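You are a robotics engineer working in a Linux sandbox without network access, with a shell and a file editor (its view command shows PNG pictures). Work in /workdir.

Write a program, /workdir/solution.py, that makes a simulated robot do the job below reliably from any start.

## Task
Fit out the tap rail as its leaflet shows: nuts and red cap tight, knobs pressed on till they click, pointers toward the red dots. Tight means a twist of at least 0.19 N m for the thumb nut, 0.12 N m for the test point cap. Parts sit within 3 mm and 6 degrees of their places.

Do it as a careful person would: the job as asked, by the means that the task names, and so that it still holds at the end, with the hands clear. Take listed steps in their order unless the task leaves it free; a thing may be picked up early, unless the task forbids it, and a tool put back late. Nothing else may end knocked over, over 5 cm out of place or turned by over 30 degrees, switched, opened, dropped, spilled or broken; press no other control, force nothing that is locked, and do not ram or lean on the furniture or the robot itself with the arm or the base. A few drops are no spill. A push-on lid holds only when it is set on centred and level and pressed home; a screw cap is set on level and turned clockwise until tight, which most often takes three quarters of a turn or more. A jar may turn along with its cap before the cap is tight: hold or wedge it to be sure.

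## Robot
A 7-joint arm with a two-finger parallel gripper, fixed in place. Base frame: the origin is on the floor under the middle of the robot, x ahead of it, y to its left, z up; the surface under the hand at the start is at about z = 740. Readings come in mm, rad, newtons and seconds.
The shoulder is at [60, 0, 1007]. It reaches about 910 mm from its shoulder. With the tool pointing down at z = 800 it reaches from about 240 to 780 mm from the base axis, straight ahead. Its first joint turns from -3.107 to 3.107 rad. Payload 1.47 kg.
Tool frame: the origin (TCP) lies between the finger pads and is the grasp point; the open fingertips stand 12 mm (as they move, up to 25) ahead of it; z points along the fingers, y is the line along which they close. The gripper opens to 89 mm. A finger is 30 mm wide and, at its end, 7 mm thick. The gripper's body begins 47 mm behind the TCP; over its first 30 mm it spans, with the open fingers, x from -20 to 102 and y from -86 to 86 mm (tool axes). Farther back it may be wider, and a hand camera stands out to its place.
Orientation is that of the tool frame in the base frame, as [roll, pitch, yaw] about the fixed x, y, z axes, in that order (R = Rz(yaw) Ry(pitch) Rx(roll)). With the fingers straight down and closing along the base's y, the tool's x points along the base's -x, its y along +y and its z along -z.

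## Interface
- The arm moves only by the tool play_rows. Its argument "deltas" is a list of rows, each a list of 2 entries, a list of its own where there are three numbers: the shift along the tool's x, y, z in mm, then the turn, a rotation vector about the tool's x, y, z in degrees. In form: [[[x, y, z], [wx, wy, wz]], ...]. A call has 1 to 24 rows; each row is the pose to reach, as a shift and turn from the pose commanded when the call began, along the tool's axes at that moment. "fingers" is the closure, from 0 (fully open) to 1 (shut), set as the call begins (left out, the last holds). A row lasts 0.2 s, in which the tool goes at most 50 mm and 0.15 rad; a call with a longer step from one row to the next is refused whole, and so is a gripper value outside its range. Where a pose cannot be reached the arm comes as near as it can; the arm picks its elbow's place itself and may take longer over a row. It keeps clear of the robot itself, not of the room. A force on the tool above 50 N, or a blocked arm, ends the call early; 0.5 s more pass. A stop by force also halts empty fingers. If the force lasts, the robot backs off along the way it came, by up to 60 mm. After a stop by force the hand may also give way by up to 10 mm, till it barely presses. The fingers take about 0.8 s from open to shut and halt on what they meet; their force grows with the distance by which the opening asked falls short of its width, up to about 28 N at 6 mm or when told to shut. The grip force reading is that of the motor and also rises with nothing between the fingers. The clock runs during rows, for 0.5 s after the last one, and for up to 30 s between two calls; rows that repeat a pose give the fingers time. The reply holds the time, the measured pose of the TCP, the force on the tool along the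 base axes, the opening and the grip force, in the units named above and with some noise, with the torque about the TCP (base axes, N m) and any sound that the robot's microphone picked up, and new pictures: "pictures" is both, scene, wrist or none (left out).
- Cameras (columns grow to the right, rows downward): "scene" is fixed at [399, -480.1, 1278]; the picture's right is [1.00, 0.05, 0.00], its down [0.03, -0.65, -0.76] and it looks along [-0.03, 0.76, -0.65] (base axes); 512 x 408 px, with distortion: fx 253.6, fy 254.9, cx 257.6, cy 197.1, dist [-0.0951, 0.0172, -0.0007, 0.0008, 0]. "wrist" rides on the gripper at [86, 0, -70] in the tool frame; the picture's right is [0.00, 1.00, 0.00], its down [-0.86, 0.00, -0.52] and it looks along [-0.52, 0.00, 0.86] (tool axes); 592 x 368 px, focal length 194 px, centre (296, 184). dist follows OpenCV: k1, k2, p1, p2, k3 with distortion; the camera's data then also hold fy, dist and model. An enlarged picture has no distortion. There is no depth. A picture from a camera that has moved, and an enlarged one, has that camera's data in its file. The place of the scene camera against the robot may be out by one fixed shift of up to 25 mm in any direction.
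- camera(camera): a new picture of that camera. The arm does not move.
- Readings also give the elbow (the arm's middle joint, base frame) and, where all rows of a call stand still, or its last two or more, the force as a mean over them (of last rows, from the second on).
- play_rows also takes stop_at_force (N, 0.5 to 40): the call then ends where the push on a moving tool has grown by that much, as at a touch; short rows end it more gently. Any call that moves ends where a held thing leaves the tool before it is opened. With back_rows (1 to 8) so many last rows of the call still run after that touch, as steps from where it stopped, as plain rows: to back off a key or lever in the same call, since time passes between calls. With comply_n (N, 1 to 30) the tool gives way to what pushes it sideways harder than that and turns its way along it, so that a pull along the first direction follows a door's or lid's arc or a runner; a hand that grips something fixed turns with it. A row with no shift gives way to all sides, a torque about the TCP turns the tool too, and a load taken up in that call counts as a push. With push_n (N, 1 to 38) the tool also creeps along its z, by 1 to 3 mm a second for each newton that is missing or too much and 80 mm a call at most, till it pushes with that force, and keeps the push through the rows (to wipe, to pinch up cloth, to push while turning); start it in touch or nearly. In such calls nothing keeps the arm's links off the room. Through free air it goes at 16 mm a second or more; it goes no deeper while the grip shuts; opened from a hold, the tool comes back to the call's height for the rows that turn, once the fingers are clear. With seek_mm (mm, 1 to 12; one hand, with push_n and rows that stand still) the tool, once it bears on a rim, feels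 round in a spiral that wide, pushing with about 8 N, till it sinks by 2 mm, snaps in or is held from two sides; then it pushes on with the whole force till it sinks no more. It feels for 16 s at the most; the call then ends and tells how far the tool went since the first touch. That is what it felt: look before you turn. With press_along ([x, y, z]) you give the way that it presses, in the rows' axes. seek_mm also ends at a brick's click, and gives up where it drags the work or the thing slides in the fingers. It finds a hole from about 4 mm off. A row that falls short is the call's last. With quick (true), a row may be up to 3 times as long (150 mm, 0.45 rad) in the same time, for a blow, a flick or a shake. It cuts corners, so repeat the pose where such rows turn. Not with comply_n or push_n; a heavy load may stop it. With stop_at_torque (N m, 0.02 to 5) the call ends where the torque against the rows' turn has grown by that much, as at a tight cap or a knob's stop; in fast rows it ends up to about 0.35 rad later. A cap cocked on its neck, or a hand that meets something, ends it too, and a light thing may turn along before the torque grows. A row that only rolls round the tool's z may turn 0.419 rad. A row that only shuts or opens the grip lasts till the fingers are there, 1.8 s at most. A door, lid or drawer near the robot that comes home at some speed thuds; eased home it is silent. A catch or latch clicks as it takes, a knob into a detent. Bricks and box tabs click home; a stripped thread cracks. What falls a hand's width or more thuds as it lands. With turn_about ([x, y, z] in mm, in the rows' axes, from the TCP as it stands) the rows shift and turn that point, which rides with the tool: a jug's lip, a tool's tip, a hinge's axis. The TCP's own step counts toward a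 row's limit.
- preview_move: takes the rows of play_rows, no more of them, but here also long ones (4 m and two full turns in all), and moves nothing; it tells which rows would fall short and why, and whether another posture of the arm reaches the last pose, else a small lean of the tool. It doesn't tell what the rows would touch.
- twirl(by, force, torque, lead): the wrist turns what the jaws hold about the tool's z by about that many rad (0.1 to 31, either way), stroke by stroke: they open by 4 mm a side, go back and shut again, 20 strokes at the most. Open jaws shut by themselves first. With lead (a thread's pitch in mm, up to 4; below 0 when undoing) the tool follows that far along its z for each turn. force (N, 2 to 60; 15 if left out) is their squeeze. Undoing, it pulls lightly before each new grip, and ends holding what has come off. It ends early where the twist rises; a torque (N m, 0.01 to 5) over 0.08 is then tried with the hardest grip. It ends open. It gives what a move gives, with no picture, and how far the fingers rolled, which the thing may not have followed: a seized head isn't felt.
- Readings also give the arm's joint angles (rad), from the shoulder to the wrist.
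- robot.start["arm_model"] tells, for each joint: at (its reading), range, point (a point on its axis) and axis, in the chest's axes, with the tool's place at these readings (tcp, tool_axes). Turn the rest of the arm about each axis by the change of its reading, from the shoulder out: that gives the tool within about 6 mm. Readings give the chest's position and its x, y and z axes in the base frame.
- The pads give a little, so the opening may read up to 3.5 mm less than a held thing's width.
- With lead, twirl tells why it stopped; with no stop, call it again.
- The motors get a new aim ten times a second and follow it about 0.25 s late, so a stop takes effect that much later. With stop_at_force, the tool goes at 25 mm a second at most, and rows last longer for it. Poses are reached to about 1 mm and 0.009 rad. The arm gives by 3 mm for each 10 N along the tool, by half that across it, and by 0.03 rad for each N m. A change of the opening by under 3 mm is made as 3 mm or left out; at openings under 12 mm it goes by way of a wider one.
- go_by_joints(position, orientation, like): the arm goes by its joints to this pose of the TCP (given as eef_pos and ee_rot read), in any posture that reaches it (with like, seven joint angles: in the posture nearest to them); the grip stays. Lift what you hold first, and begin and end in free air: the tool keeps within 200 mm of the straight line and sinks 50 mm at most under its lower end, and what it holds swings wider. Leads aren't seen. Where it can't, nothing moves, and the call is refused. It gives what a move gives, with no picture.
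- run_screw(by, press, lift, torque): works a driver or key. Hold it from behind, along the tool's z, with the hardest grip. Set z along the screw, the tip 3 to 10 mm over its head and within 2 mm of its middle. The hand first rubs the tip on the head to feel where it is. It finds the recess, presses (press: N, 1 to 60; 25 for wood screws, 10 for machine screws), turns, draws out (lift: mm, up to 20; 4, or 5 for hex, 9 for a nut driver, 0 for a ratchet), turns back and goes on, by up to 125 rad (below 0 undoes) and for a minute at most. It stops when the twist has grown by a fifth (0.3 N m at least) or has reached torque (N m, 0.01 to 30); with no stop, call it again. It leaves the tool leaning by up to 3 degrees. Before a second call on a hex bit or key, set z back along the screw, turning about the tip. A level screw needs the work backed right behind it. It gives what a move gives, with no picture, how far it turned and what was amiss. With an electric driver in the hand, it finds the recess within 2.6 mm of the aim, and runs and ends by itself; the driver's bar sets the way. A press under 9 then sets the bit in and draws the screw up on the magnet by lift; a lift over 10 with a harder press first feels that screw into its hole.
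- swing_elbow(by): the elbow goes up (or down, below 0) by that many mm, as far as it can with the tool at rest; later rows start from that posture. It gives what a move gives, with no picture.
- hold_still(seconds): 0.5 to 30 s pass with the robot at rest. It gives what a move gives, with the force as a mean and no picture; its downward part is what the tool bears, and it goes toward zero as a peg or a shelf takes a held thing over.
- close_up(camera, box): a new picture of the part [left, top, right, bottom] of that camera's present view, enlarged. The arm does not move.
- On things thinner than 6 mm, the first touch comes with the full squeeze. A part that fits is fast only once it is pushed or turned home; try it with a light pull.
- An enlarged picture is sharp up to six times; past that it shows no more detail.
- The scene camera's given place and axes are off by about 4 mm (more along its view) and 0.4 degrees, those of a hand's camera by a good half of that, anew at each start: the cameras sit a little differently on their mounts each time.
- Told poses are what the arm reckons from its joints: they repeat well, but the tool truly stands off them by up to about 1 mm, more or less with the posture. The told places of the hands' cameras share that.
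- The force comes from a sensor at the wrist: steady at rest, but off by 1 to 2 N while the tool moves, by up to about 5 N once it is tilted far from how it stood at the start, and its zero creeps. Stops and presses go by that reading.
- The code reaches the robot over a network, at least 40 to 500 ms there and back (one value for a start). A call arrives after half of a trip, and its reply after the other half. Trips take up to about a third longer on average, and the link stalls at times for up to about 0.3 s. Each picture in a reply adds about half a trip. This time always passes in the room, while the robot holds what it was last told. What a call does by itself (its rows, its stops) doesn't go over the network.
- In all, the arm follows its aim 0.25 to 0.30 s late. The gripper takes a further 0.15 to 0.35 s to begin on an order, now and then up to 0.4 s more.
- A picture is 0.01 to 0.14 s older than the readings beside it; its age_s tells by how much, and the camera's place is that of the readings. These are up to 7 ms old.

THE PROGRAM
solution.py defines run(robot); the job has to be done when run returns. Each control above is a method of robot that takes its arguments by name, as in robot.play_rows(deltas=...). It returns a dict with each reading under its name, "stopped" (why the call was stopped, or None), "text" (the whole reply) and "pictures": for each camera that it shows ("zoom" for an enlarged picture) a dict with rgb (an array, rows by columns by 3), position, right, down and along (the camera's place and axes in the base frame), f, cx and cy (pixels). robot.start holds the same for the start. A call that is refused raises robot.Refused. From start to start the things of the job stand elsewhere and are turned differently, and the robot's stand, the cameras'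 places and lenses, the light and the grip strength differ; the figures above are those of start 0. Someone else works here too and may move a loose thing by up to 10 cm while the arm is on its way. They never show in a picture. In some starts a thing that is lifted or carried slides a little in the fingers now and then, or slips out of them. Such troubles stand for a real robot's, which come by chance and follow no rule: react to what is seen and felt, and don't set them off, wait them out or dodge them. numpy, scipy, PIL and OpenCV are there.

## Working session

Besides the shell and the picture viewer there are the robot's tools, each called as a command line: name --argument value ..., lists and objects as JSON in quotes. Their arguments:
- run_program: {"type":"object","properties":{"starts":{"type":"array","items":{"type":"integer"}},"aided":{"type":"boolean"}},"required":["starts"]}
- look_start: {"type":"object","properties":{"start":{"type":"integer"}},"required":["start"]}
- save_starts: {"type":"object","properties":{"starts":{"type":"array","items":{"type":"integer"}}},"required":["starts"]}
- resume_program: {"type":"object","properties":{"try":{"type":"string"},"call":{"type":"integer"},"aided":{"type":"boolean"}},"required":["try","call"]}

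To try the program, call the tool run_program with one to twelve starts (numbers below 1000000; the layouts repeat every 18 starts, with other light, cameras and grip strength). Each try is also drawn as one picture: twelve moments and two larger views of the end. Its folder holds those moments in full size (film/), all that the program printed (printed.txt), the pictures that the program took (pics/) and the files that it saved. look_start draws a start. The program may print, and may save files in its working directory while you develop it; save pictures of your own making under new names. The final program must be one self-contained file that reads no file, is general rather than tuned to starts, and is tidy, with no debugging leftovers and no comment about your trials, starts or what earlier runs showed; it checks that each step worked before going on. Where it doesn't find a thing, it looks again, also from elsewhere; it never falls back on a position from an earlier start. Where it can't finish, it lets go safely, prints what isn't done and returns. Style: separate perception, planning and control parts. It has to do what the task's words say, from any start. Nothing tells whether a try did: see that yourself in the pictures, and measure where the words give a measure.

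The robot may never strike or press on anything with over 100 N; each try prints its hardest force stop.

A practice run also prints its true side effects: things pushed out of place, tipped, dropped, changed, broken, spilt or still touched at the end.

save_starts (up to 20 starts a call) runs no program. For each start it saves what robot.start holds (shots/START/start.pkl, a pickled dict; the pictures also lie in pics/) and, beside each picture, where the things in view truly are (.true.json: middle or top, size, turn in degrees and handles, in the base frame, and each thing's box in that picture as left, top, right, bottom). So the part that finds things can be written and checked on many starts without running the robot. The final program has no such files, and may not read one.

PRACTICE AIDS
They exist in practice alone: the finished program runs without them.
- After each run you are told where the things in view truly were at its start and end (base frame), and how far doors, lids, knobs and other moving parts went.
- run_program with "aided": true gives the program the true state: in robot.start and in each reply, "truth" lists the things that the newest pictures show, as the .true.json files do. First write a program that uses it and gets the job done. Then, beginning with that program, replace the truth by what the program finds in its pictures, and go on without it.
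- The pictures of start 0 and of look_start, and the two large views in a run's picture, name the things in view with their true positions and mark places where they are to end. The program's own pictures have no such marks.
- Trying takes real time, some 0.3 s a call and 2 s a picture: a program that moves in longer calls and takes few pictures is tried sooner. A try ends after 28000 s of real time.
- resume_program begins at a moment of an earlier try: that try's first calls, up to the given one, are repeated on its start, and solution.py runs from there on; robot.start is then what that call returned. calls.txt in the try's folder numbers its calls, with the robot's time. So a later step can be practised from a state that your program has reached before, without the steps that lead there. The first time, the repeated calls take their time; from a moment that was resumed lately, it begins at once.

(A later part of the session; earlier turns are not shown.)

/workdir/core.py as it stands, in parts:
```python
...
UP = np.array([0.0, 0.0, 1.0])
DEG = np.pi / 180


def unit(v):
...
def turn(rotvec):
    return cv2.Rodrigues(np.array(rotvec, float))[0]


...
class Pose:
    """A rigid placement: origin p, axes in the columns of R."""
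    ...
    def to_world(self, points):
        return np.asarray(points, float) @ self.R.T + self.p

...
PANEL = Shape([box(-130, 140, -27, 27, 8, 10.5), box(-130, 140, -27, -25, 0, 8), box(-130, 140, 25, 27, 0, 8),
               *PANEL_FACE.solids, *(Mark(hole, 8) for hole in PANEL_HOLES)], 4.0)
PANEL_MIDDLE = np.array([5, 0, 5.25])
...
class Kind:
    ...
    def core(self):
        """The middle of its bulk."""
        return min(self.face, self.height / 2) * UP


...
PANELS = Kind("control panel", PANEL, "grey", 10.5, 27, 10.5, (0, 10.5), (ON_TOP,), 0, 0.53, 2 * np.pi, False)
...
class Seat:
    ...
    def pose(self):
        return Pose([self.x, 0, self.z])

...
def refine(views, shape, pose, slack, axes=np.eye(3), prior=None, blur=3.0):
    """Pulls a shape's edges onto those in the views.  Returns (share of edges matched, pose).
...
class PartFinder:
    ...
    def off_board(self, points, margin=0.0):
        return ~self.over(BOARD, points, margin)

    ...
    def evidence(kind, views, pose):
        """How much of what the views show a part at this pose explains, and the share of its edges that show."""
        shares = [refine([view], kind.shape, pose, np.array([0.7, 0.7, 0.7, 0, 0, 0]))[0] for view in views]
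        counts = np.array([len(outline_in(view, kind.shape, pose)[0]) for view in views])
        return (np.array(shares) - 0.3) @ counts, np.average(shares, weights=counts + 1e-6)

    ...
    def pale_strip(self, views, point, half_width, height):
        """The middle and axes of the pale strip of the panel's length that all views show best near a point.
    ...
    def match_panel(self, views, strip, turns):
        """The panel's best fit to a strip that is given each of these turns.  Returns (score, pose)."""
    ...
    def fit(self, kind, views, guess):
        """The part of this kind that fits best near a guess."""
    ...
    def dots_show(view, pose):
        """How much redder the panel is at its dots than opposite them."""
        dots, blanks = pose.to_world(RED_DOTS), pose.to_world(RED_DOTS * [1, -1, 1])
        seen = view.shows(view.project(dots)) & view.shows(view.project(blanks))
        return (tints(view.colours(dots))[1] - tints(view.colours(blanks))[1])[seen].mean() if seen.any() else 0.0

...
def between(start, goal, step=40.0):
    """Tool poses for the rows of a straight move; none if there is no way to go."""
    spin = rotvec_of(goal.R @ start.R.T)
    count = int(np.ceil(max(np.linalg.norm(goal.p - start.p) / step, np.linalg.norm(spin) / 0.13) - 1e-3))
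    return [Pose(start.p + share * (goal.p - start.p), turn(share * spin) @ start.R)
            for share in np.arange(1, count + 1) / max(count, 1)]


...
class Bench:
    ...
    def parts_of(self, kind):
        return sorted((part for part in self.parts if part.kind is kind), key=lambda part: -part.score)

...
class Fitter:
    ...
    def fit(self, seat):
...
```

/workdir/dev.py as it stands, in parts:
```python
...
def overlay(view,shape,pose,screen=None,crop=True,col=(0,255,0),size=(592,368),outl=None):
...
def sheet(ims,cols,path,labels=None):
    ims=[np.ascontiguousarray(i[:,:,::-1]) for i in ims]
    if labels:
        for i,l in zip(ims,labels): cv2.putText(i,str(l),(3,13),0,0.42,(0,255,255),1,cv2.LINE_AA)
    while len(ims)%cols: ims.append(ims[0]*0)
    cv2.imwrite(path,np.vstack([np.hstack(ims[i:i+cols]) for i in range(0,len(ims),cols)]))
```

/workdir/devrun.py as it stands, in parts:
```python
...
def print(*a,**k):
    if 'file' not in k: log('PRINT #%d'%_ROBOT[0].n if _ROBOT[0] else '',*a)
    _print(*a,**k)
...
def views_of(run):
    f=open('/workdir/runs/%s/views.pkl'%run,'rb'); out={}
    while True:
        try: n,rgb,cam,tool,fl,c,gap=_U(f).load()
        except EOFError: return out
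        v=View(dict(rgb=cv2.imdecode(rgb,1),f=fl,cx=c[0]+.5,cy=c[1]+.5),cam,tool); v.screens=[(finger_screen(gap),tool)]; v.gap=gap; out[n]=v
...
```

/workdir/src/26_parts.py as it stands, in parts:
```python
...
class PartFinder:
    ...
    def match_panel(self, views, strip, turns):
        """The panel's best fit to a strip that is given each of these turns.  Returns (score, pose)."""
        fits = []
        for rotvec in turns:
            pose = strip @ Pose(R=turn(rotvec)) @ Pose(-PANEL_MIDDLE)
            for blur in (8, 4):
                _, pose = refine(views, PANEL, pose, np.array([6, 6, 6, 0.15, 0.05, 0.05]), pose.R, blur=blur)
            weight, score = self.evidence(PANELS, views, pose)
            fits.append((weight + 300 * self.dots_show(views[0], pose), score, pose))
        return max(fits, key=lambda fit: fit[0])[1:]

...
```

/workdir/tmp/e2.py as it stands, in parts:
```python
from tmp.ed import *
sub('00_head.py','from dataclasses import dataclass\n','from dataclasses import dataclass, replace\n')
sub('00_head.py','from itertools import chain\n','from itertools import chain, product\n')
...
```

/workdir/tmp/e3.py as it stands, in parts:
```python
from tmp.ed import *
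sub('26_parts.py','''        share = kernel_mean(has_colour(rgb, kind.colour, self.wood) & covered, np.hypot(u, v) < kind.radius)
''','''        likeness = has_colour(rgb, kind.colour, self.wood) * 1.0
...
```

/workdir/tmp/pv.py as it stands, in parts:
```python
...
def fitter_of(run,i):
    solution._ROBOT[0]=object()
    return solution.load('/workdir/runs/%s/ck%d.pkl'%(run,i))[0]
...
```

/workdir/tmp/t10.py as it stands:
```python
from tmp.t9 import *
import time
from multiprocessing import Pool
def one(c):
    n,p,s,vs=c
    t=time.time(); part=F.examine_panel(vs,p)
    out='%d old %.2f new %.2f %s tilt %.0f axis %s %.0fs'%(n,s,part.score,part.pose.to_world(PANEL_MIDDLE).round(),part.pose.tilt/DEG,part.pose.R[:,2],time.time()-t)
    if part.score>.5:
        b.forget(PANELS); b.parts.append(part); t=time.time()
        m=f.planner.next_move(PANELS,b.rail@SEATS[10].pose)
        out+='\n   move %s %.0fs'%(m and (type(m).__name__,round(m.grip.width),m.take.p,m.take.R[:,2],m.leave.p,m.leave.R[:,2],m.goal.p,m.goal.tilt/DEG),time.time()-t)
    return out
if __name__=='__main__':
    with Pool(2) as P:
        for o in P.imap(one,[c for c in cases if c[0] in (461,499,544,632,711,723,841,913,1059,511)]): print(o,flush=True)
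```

View /workdir/tmp/a.png

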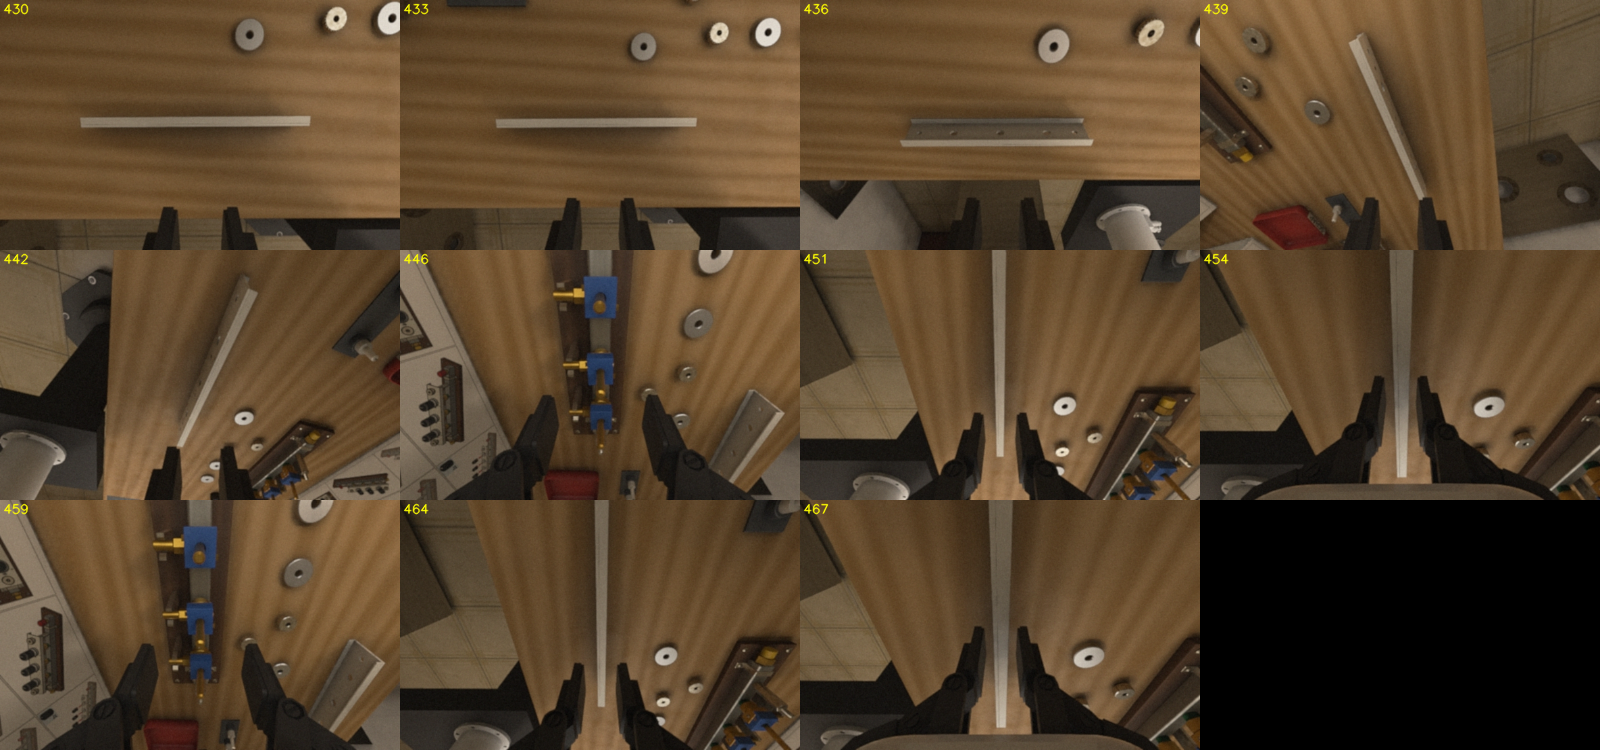

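```bash
cd /workdir; cat > tmp/t12.py <<'EOF'
from tmp.pc import *
V=solution.views_of('078_start92'); f=fitter_of('078_start92',10); b=f.bench; F=f.handler.scout.finder
part=b.parts_of(PANELS)[0]
vs=[V[k] for k in (433,436,439,442)]
for ht in np.pi*np.vstack([np.zeros(3),np.eye(3)]):
    s,p=F.match_panel(vs,part.pose@Pose(PANEL_MIDDLE),[ht]); print(round(s,2),F.evidence(PANELS,vs,p),p.to_world(PANEL_MIDDLE),p.R[:,2],[round(float(F.dots_show(v,p)),2) for v in vs])
    sc,q=refine([V[451]],PANEL,p,np.array([2,2,0,0,0,.05]),blur=6)
    sc2,q=refine([V[451],V[454]],PANEL,q,np.array([2,2,2,0,0,.05]),blur=8)
    print('    ',sc,sc2,refine([V[454]],PANEL,q,np.array([1,1,0,0,0,0]))[0])
sheet([overlay(V[k],PANEL,part.pose,size=(600,380)) for k in (436,439,442,454)],2,'tmp/a.png',[1,2,3,4])
EOF
./py tmp/t12.py
```

```text
0.46 (np.float64(420.2199144175274), np.float64(0.4550055014450411)) [ 381.02 -291.94  767.35] [ 0.01 -1.   -0.04] [0.09, 0.06, 0.01, -0.07]
     0.4705271966469669 0.34613891809534325 0.28542401845636206
0.46 (np.float64(431.05270449010237), np.float64(0.4612014601613797)) [ 380.84 -291.32  767.55] [-0.01  1.   -0.04] [-0.05, 0.02, 0.06, 0.07]
     0.48756886553084267 0.4555068642901615 0.41396801921385956
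0.45 (np.float64(411.44637851516836), np.float64(0.452331128653274)) [ 380.66 -291.64  768.07] [-0.01  1.   -0.03] [0.03, -0.02, -0.04, -0.05]
     0.49919668644755144 0.4639270681674898 0.4203776712356215
0.45 (np.float64(407.5813776741868), np.float64(0.4517993957821074)) [ 380.98 -292.02  767.34] [ 0.   -1.   -0.04] [-0.11, -0.05, -0.02, 0.07]
     0.3720226219953882 0.34505592367005994 0.3022259121608476
```

View /workdir/tmp/a.png

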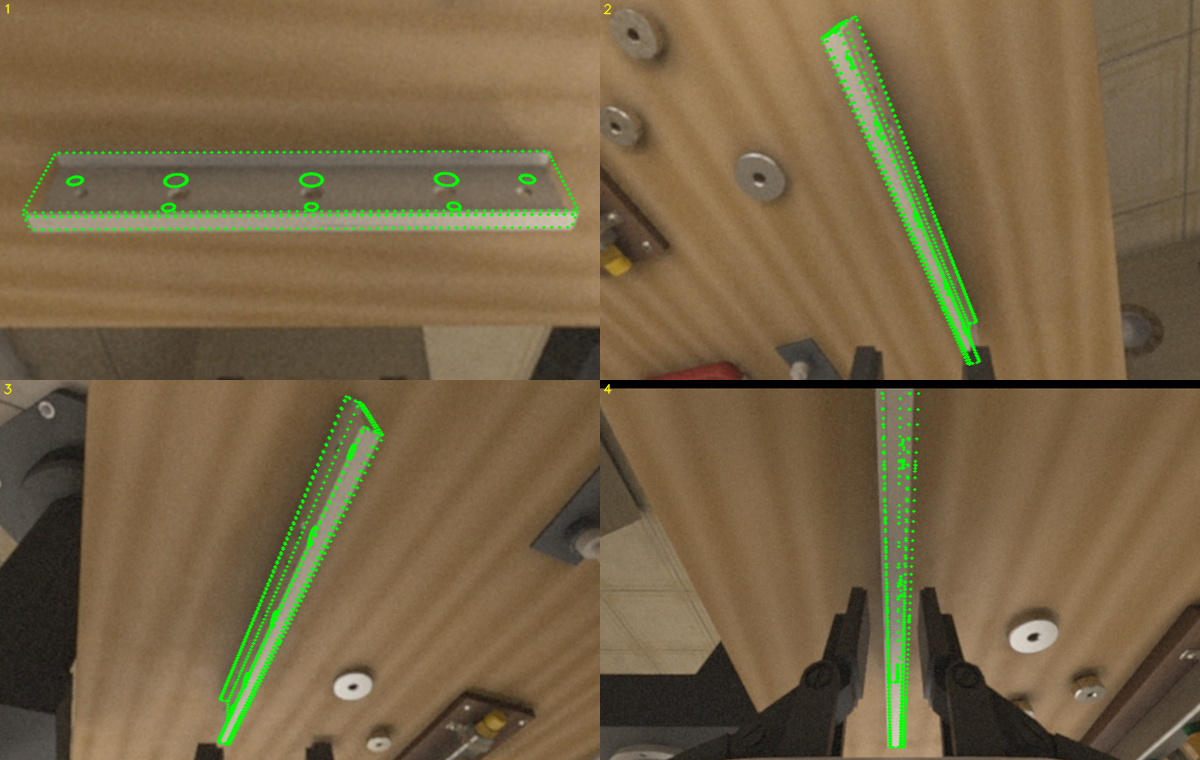

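```bash
cd /workdir; cat > tmp/e.py <<'EOF'
from tmp.ed import *
sub('26_parts.py','''weight + 300 * self.dots_show(views[0], pose), score, pose))''','''weight + 300 * max(pose.R[2, 2], 0) * self.dots_show(views[0], pose), score, pose))''')
EOF
./py tmp/e.py; ./mkexp
```

```text
(no output)
```

resume_program --try "077_start92" --call 482

```text
start 92: the program ran to its end; ended at 1052 s after 91 calls; force stops 0; side effects: none; picture: runs/079_start92/film.png
truly, at the start (base frame, mm): tap seal middle [300.0, -460.0, 744.0], turned 41.0 degrees; gas tap middle [401.0, -563.0, 776.0], turned 103.0 degrees; spark switch middle [172.0, -480.0, 746.0], turned -139.0 degrees; bezel middle [312.0, -398.0, 744.0], turned -104.0 degrees; tap seal middle [384.0, -333.0, 744.0], turned 32.0 degrees; gas tap middle [167.0, -346.0, 776.0], turned -49.0 degrees; spark switch middle [-47.0, -695.0, 746.0], turned 143.0 degrees; bezel middle [60.0, -420.0, 744.0], turned 165.0 degrees; tap seal middle [434.0, -635.0, 744.0], turned 168.0 degrees; gas tap middle [486.0, -396.0, 776.0], turned -40.0 degrees; spark switch middle [-126.0, -684.0, 746.0], turned 168.0 degrees; bezel middle [135.0, -417.0, 744.0], turned 84.0 degrees; control panel middle [202.0, -664.0, 745.0], turned 179.0 degrees; control knob middle [-116.0, -623.0, 753.0], turned -33.0 degrees; control knob middle [-147.0, -516.0, 753.0], turned 45.0 degrees; control knob middle [-35.0, -483.0, 753.0], turned 84.0 degrees
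truly, at the end (base frame, mm): gas tap middle [165.0, -557.0, 818.0], turned -179.0 degrees; spark switch middle [95.0, -543.0, 811.0], turned -1.0 degrees; bezel middle [312.0, -398.0, 744.0], turned -104.0 degrees; gas tap middle [95.0, -557.0, 818.0], turned 179.0 degrees; spark switch middle [165.0, -543.0, 811.0], turned 1.0 degrees; bezel middle [60.0, -420.0, 744.0], turned 165.0 degrees; tap seal middle [95.0, -543.0, 778.0], turned -168.0 degrees; gas tap middle [235.0, -557.0, 818.0], turned -180.0 degrees; spark switch middle [235.0, -542.0, 810.0], turned 180.0 degrees; bezel middle [135.0, -417.0, 744.0], turned 84.0 degrees; control panel middle [388.0, -307.0, 745.0], turned -12.0 degrees; control knob middle [-116.0, -623.0, 753.0], turned -33.0 degrees; control knob middle [-147.0, -516.0, 753.0], turned 45.0 degrees; control knob middle [-35.0, -483.0, 753.0], turned 84.0 degrees; thumb nut middle [246.0, -466.0, 747.0], turned -40.0 degrees; thumb nut middle [208.0, -414.0, 747.0], turned -79.0 degrees
control panel at x = 0 on the rail: the control panel has moved in the fingers
control panel at x = 0 on the rail: the arm did not arrive: stopped in row 24: the held thing left the tool; the commanded pose is now the measured one
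Stopped the control panel at x = 0 on the rail could not be fitted
```

```bash
cd /workdir; cat runs/079_start92/log.txt | cut -c1-230
```

```text
   examine #442 control panel [ 375.34 -287.42] -> 0.56 [ 376.01 -291.29  767.42] axis [-0.01  1.   -0.04]
SEAT 10 control panel at x = 0 on the rail call 442 t 877.7 real 42 j [-0.48  0.17  0.02  1.77 -0.22  1.41 -0.75]
   sight_seated 0.22 [-0.06 -0.05 -3.17] 0.23
   next_move Move control panel RELOCATE to [ 389.97 -287.6   764.6 ] tilt 92 -> 60 grip 11+14 lean 0 -> 0 clear 60.0 60.0
   look_at control panel [ 376.06 -296.53] -> 0.47 [-0.06 -1.55  0.  ] -0.26
   grasp gap 10.9 28.4 [-0.18  0.   38.8 ] foot z 31.29
   feel met at [0.55 0.02 1.9 ] [ 0.04 -0.31  1.8 ] [0.13 0.23 0.11]
   examine #480 control panel [ 396.97 -297.03] -> 0.81 [ 390.01 -299.34  745.97] axis [0. 0. 1.]
   put_down #480
   next_move Move control panel direct tilt 0 -> 0 grip 54+14 lean 0 -> 0 clear 60.0 59.17
   look_at control panel [ 389.94 -298.86] -> 0.82 [ 0.15 -0.55 -0.13] -0.09
   grasp gap 54.0 27.9 [-5.36  0.   24.98] foot z -0.35
   sight_held 0.78 [ 0.3  -0.15  5.02] 0.18 | free 0.79 [ 0.18 -0.16  5.24] [ 0.05 -0.73 -0.18]
PRINT #496 control panel at x = 0 on the rail: the control panel has moved in the fingers
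   holds_something True 54.0
    STOP #499 play_rows stopped in row 24: the held thing left the tool; the commanded pose is now the measured one
    HEARD #499 thud
PRINT #499 control panel at x = 0 on the rail: the arm did not arrive: stopped in row 24: the held thing left the tool; the commanded pose is now the measured one
PRINT #499 Stopped the control panel at x = 0 on the rail could not be fitted
   holds_something False 0.0
   examine #518 control panel [ 388.97 -309.03] -> 0.78 [ 382.96 -306.17  745.97] axis [0. 0. 1.]
```

```bash
cd /workdir; ./mkcore; awk 'length>120{print FILENAME": "FNR": "length}' core.py; python3 -m pyflakes core.py 2>&1 | head; python3 - <<'EOF'
import ast,re
s=open('/workdir/core.py').read(); t=ast.parse(s)
names=set()
for n in ast.walk(t):
    if isinstance(n,(ast.FunctionDef,ast.ClassDef)): names.add(n.name)
    if isinstance(n,ast.Name) and isinstance(n.ctx,ast.Store): names.add(n.id)
    if isinstance(n,ast.Attribute) and isinstance(n.ctx,ast.Store): names.add(n.attr)
    if isinstance(n,ast.alias): names.add(n.asname or n.name)
    if isinstance(n,ast.arg): names.add(n.arg)
print([n for n in names if len(re.findall(r'\b'+re.escape(n)+r'\b',s))<2])
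# unused locals
for f in ast.walk(t):
    if isinstance(f,ast.FunctionDef):
        st={n.id for n in ast.walk(f) if isinstance(n,ast.Name) and isinstance(n.ctx,ast.Store)}|{a.arg for a in f.args.args}
        ld={n.id for n in ast.walk(f) if isinstance(n,ast.Name) and isinstance(n.ctx,ast.Load)}
        u=st-ld-{'_','self'}
        if u: print(f.name,u)
EOF
grep -n -i "open(\|pickle\|truth\|debug\|trial\|start [0-9]" core.py; sed -n '/def pale_strip/,/def fit(self, kind/p' core.py; cp core.py solution.py; cp core.py tmp/final_v7.py; rm -rf tmp/src_v7; cp -r src tmp/src_v7; python3 -c "import solution"; wc -l solution.py
```

```text
python3.13: No module named pyflakes
['__matmul__', 'run']
edges {'eye'}
edges {'eye'}
holds {'skin'}
    def pale_strip(self, views, point, half_width, height):
        """The middle and axes of the pale strip of the panel's length that all views show best near a point.

        Many poses are tried at once, and the best are bred on with ever smaller changes.
        """
        masks = []
        for view in views:
            light = tints(view.smooth)[0]
            bench = np.median(light[has_colour(view.smooth, "wood", self.wood)])
            masks.append(np.float32(has_colour(view.smooth, "grey", self.wood) & (light > bench - 0.35)))
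        inside = [(x, side * 0.74 * half_width, 0) for x in range(-128, 129, 32) for side in (-1, 1)]
        around = ([(x, side * (half_width + 9), 0) for x in range(-120, 121, 48) for side in (-1, 1)]
                  + [(x, side * 0.55 * half_width, 0) for x in (-144, 144) for side in (-1, 1)])
        weights = np.r_[np.full(len(inside), 1 / len(inside)), np.full(len(around), -1 / len(around))]
        random, spread = np.random.default_rng(0), np.array([100, 100, 30, 0.5, 0.15, 1.0])
        tries = np.r_[point[:2], self.rail.p[2] + height, 0, 0, self.rail.yaw] + spread * random.normal(size=(40000, 6))
        for share in np.geomspace(0.2, 0.01, 10):
            tries[:, 2] = self.rail.p[2] + abs(tries[:, 2] - self.rail.p[2])
            axes = Rotation.from_euler("xyz", tries[:, 3:]).as_matrix()
            points = tries[:, None, :3] + np.array(inside + around) @ np.swapaxes(axes, 1, 2)
            scores = sum(sample(cv2.GaussianBlur(mask, (0, 0), 2 + 40 * share), view.project(points)) @ weights
                         for view, mask in zip(views, masks))
            best = np.argsort(-scores)[:300]
            found = Pose(tries[best[0], :3], axes[best[0]])
            tries = np.repeat(tries[best], 25, 0) + share * spread * random.normal(size=(7500, 6))
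        return found

    def match_panel(self, views, strip, turns):
        """The panel's best fit to a strip that is given each of these turns.  Returns (score, pose)."""
        fits = []
        for rotvec in turns:
            pose = strip @ Pose(R=turn(rotvec)) @ Pose(-PANEL_MIDDLE)
            for blur in (8, 4):
                _, pose = refine(views, PANEL, pose, np.array([6, 6, 6, 0.15, 0.05, 0.05]), pose.R, blur=blur)
            weight, score = self.evidence(PANELS, views, pose)
            fits.append((weight + 300 * max(pose.R[2, 2], 0) * self.dots_show(views[0], pose), score, pose))
        return max(fits, key=lambda fit: fit[0])[1:]

    def examine_panel(self, views, point):
        """The panel near a point, whichever way up and on whatever it lies."""
        half_turns = np.pi * np.vstack([np.zeros(3), np.eye(3)])
        _, pose = self.match_panel(views, self.pale_strip(views, point, 27, 5), half_turns)
        score, pose = self.match_panel(views, pose @ Pose(PANEL_MIDDLE), np.outer([0, -20, 20], [DEG, 0, 0]))
        if score < PANELS.sure:  # it may stand on one of its rims
            rim = self.pale_strip(views, point, 4, 54)
            on_rim = Pose([*rim.p[:2], self.rail.p[2] + 27], turn(UP * rim.yaw) @ turn([np.pi / 2, 0, 0]))
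            score, pose = self.match_panel(views, on_rim, half_turns)
            score *= 1.2  # its faces are then in shade
        middle = pose.to_world(PANELS.core)
        if middle[2] < self.rail.p[2] + 8:
            flat = turn(UP * pose.yaw) @ turn([np.pi * (pose.tilt > 90 * DEG), 0, 0])
            pose = at_rest(PANELS, flat, np.r_[middle[:2], self.rail.p[2] - 0.4])
        return Part(PANELS, pose, score, True)

    def fit(self, kind, views, guess):
2440 solution.py
```

```bash
cd /workdir; cat > tmp/e.py <<'EOF'
from tmp.ed import *
between('26_parts.py','    def examine_panel(self, views, point):','        middle = pose.to_world(PANELS.core)','''    def panel_on_rim(self, views, point):
        """The best fit of a panel that stands on one of its rims.  Its score allows for the shade on its faces."""
        rim = self.pale_strip(views, point, 4, 54)
        strip = Pose([*rim.p[:2], self.rail.p[2] + 27], turn(UP * rim.yaw) @ turn([np.pi / 2, 0, 0]))
        score, pose = self.match_panel(views, strip, HALF_TURNS)
        return 1.2 * score * self.off_board(strip.p), pose

    def examine_panel(self, views, point):
        """The panel near a point, whichever way up and on whatever it lies."""
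        _, pose = self.match_panel(views, self.pale_strip(views, point, 27, 5), HALF_TURNS)
        score, pose = self.match_panel(views, pose @ Pose(PANEL_MIDDLE), np.outer([0, -20, 20], [DEG, 0, 0]))
        if score < PANELS.sure:
            score, pose = max((score, pose), self.panel_on_rim(views, point), key=lambda fit: fit[0])
''')
sub('00_head.py','''DEG = np.pi / 180
''','''DEG = np.pi / 180
HALF_TURNS = np.pi * np.vstack([np.zeros(3), np.eye(3)])
''')
EOF
./py tmp/e.py; ./mkexp; sed -i 's/in (461,499,544,632,711,723,841,913,1059,511)/in (461,544,632,711,1059,511)/' tmp/t10.py; OMP_NUM_THREADS=1 timeout 550 ./py tmp/t10.py; awk 'length>120{print FILENAME": "FNR": "length}' core.py;  cp core.py solution.py; cp core.py tmp/final_v7.py; rm -rf tmp/src_v7; cp -r src tmp/src_v7; python3 -c "import solution"
```

```text
461 old 0.57 new 0.57 [ 125. -581.  815.] tilt 55 axis [ 0.07 -0.81  0.58] 20s
   move ('Move', 16, array([ 129.68, -564.95,  860.55]), array([ 0.24,  0.1 , -0.97]), array([ 398.35, -314.61,  781.81]), array([ 0.12,  0.53, -0.84]), array([ 419.93, -284.77,  751.19]), np.float64(19.287223629829967)) 3s
511 old 0.30 new 0.26 [ 100. -533.  754.] tilt 31 axis [0.   0.51 0.86] 31s
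544 old 0.41 new 0.44 [ 288. -735.  776.] tilt 87 axis [-0.02  1.    0.05] 24s
632 old 0.26 new 0.66 [ 381. -291.  767.] tilt 92 axis [-0.01  1.   -0.03] 28s
   move ('Move', 11, array([ 375.59, -290.07,  810.68]), array([ 0.,  0., -1.]), array([ 389.98, -305.52,  804.55]), array([-0.  ,  0.53, -0.85]), array([ 389.97, -287.57,  764.44]), np.float64(59.727077007810124)) 8s
711 old 0.27 new 0.59 [ 381. -290.  767.] tilt 93 axis [-0.    1.   -0.05] 29s
   move ('Move', 11, array([ 375.55, -289.25,  810.33]), array([ 0.,  0., -1.]), array([ 389.99, -305.23,  804.96]), array([-0.  ,  0.53, -0.85]), array([ 389.97, -287.61,  764.64]), np.float64(60.58928341466381)) 8s
1059 old 0.27 new 0.60 [ 380. -291.  767.] tilt 92 axis [-0.01  1.   -0.04] 25s
   move ('Move', 11, array([ 375.21, -289.57,  810.36]), array([ 0.,  0., -1.]), array([ 389.99, -305.28,  804.88]), array([-0.  ,  0.53, -0.85]), array([ 389.97, -287.6 ,  764.61]), np.float64(60.43066537220091)) 6s
```

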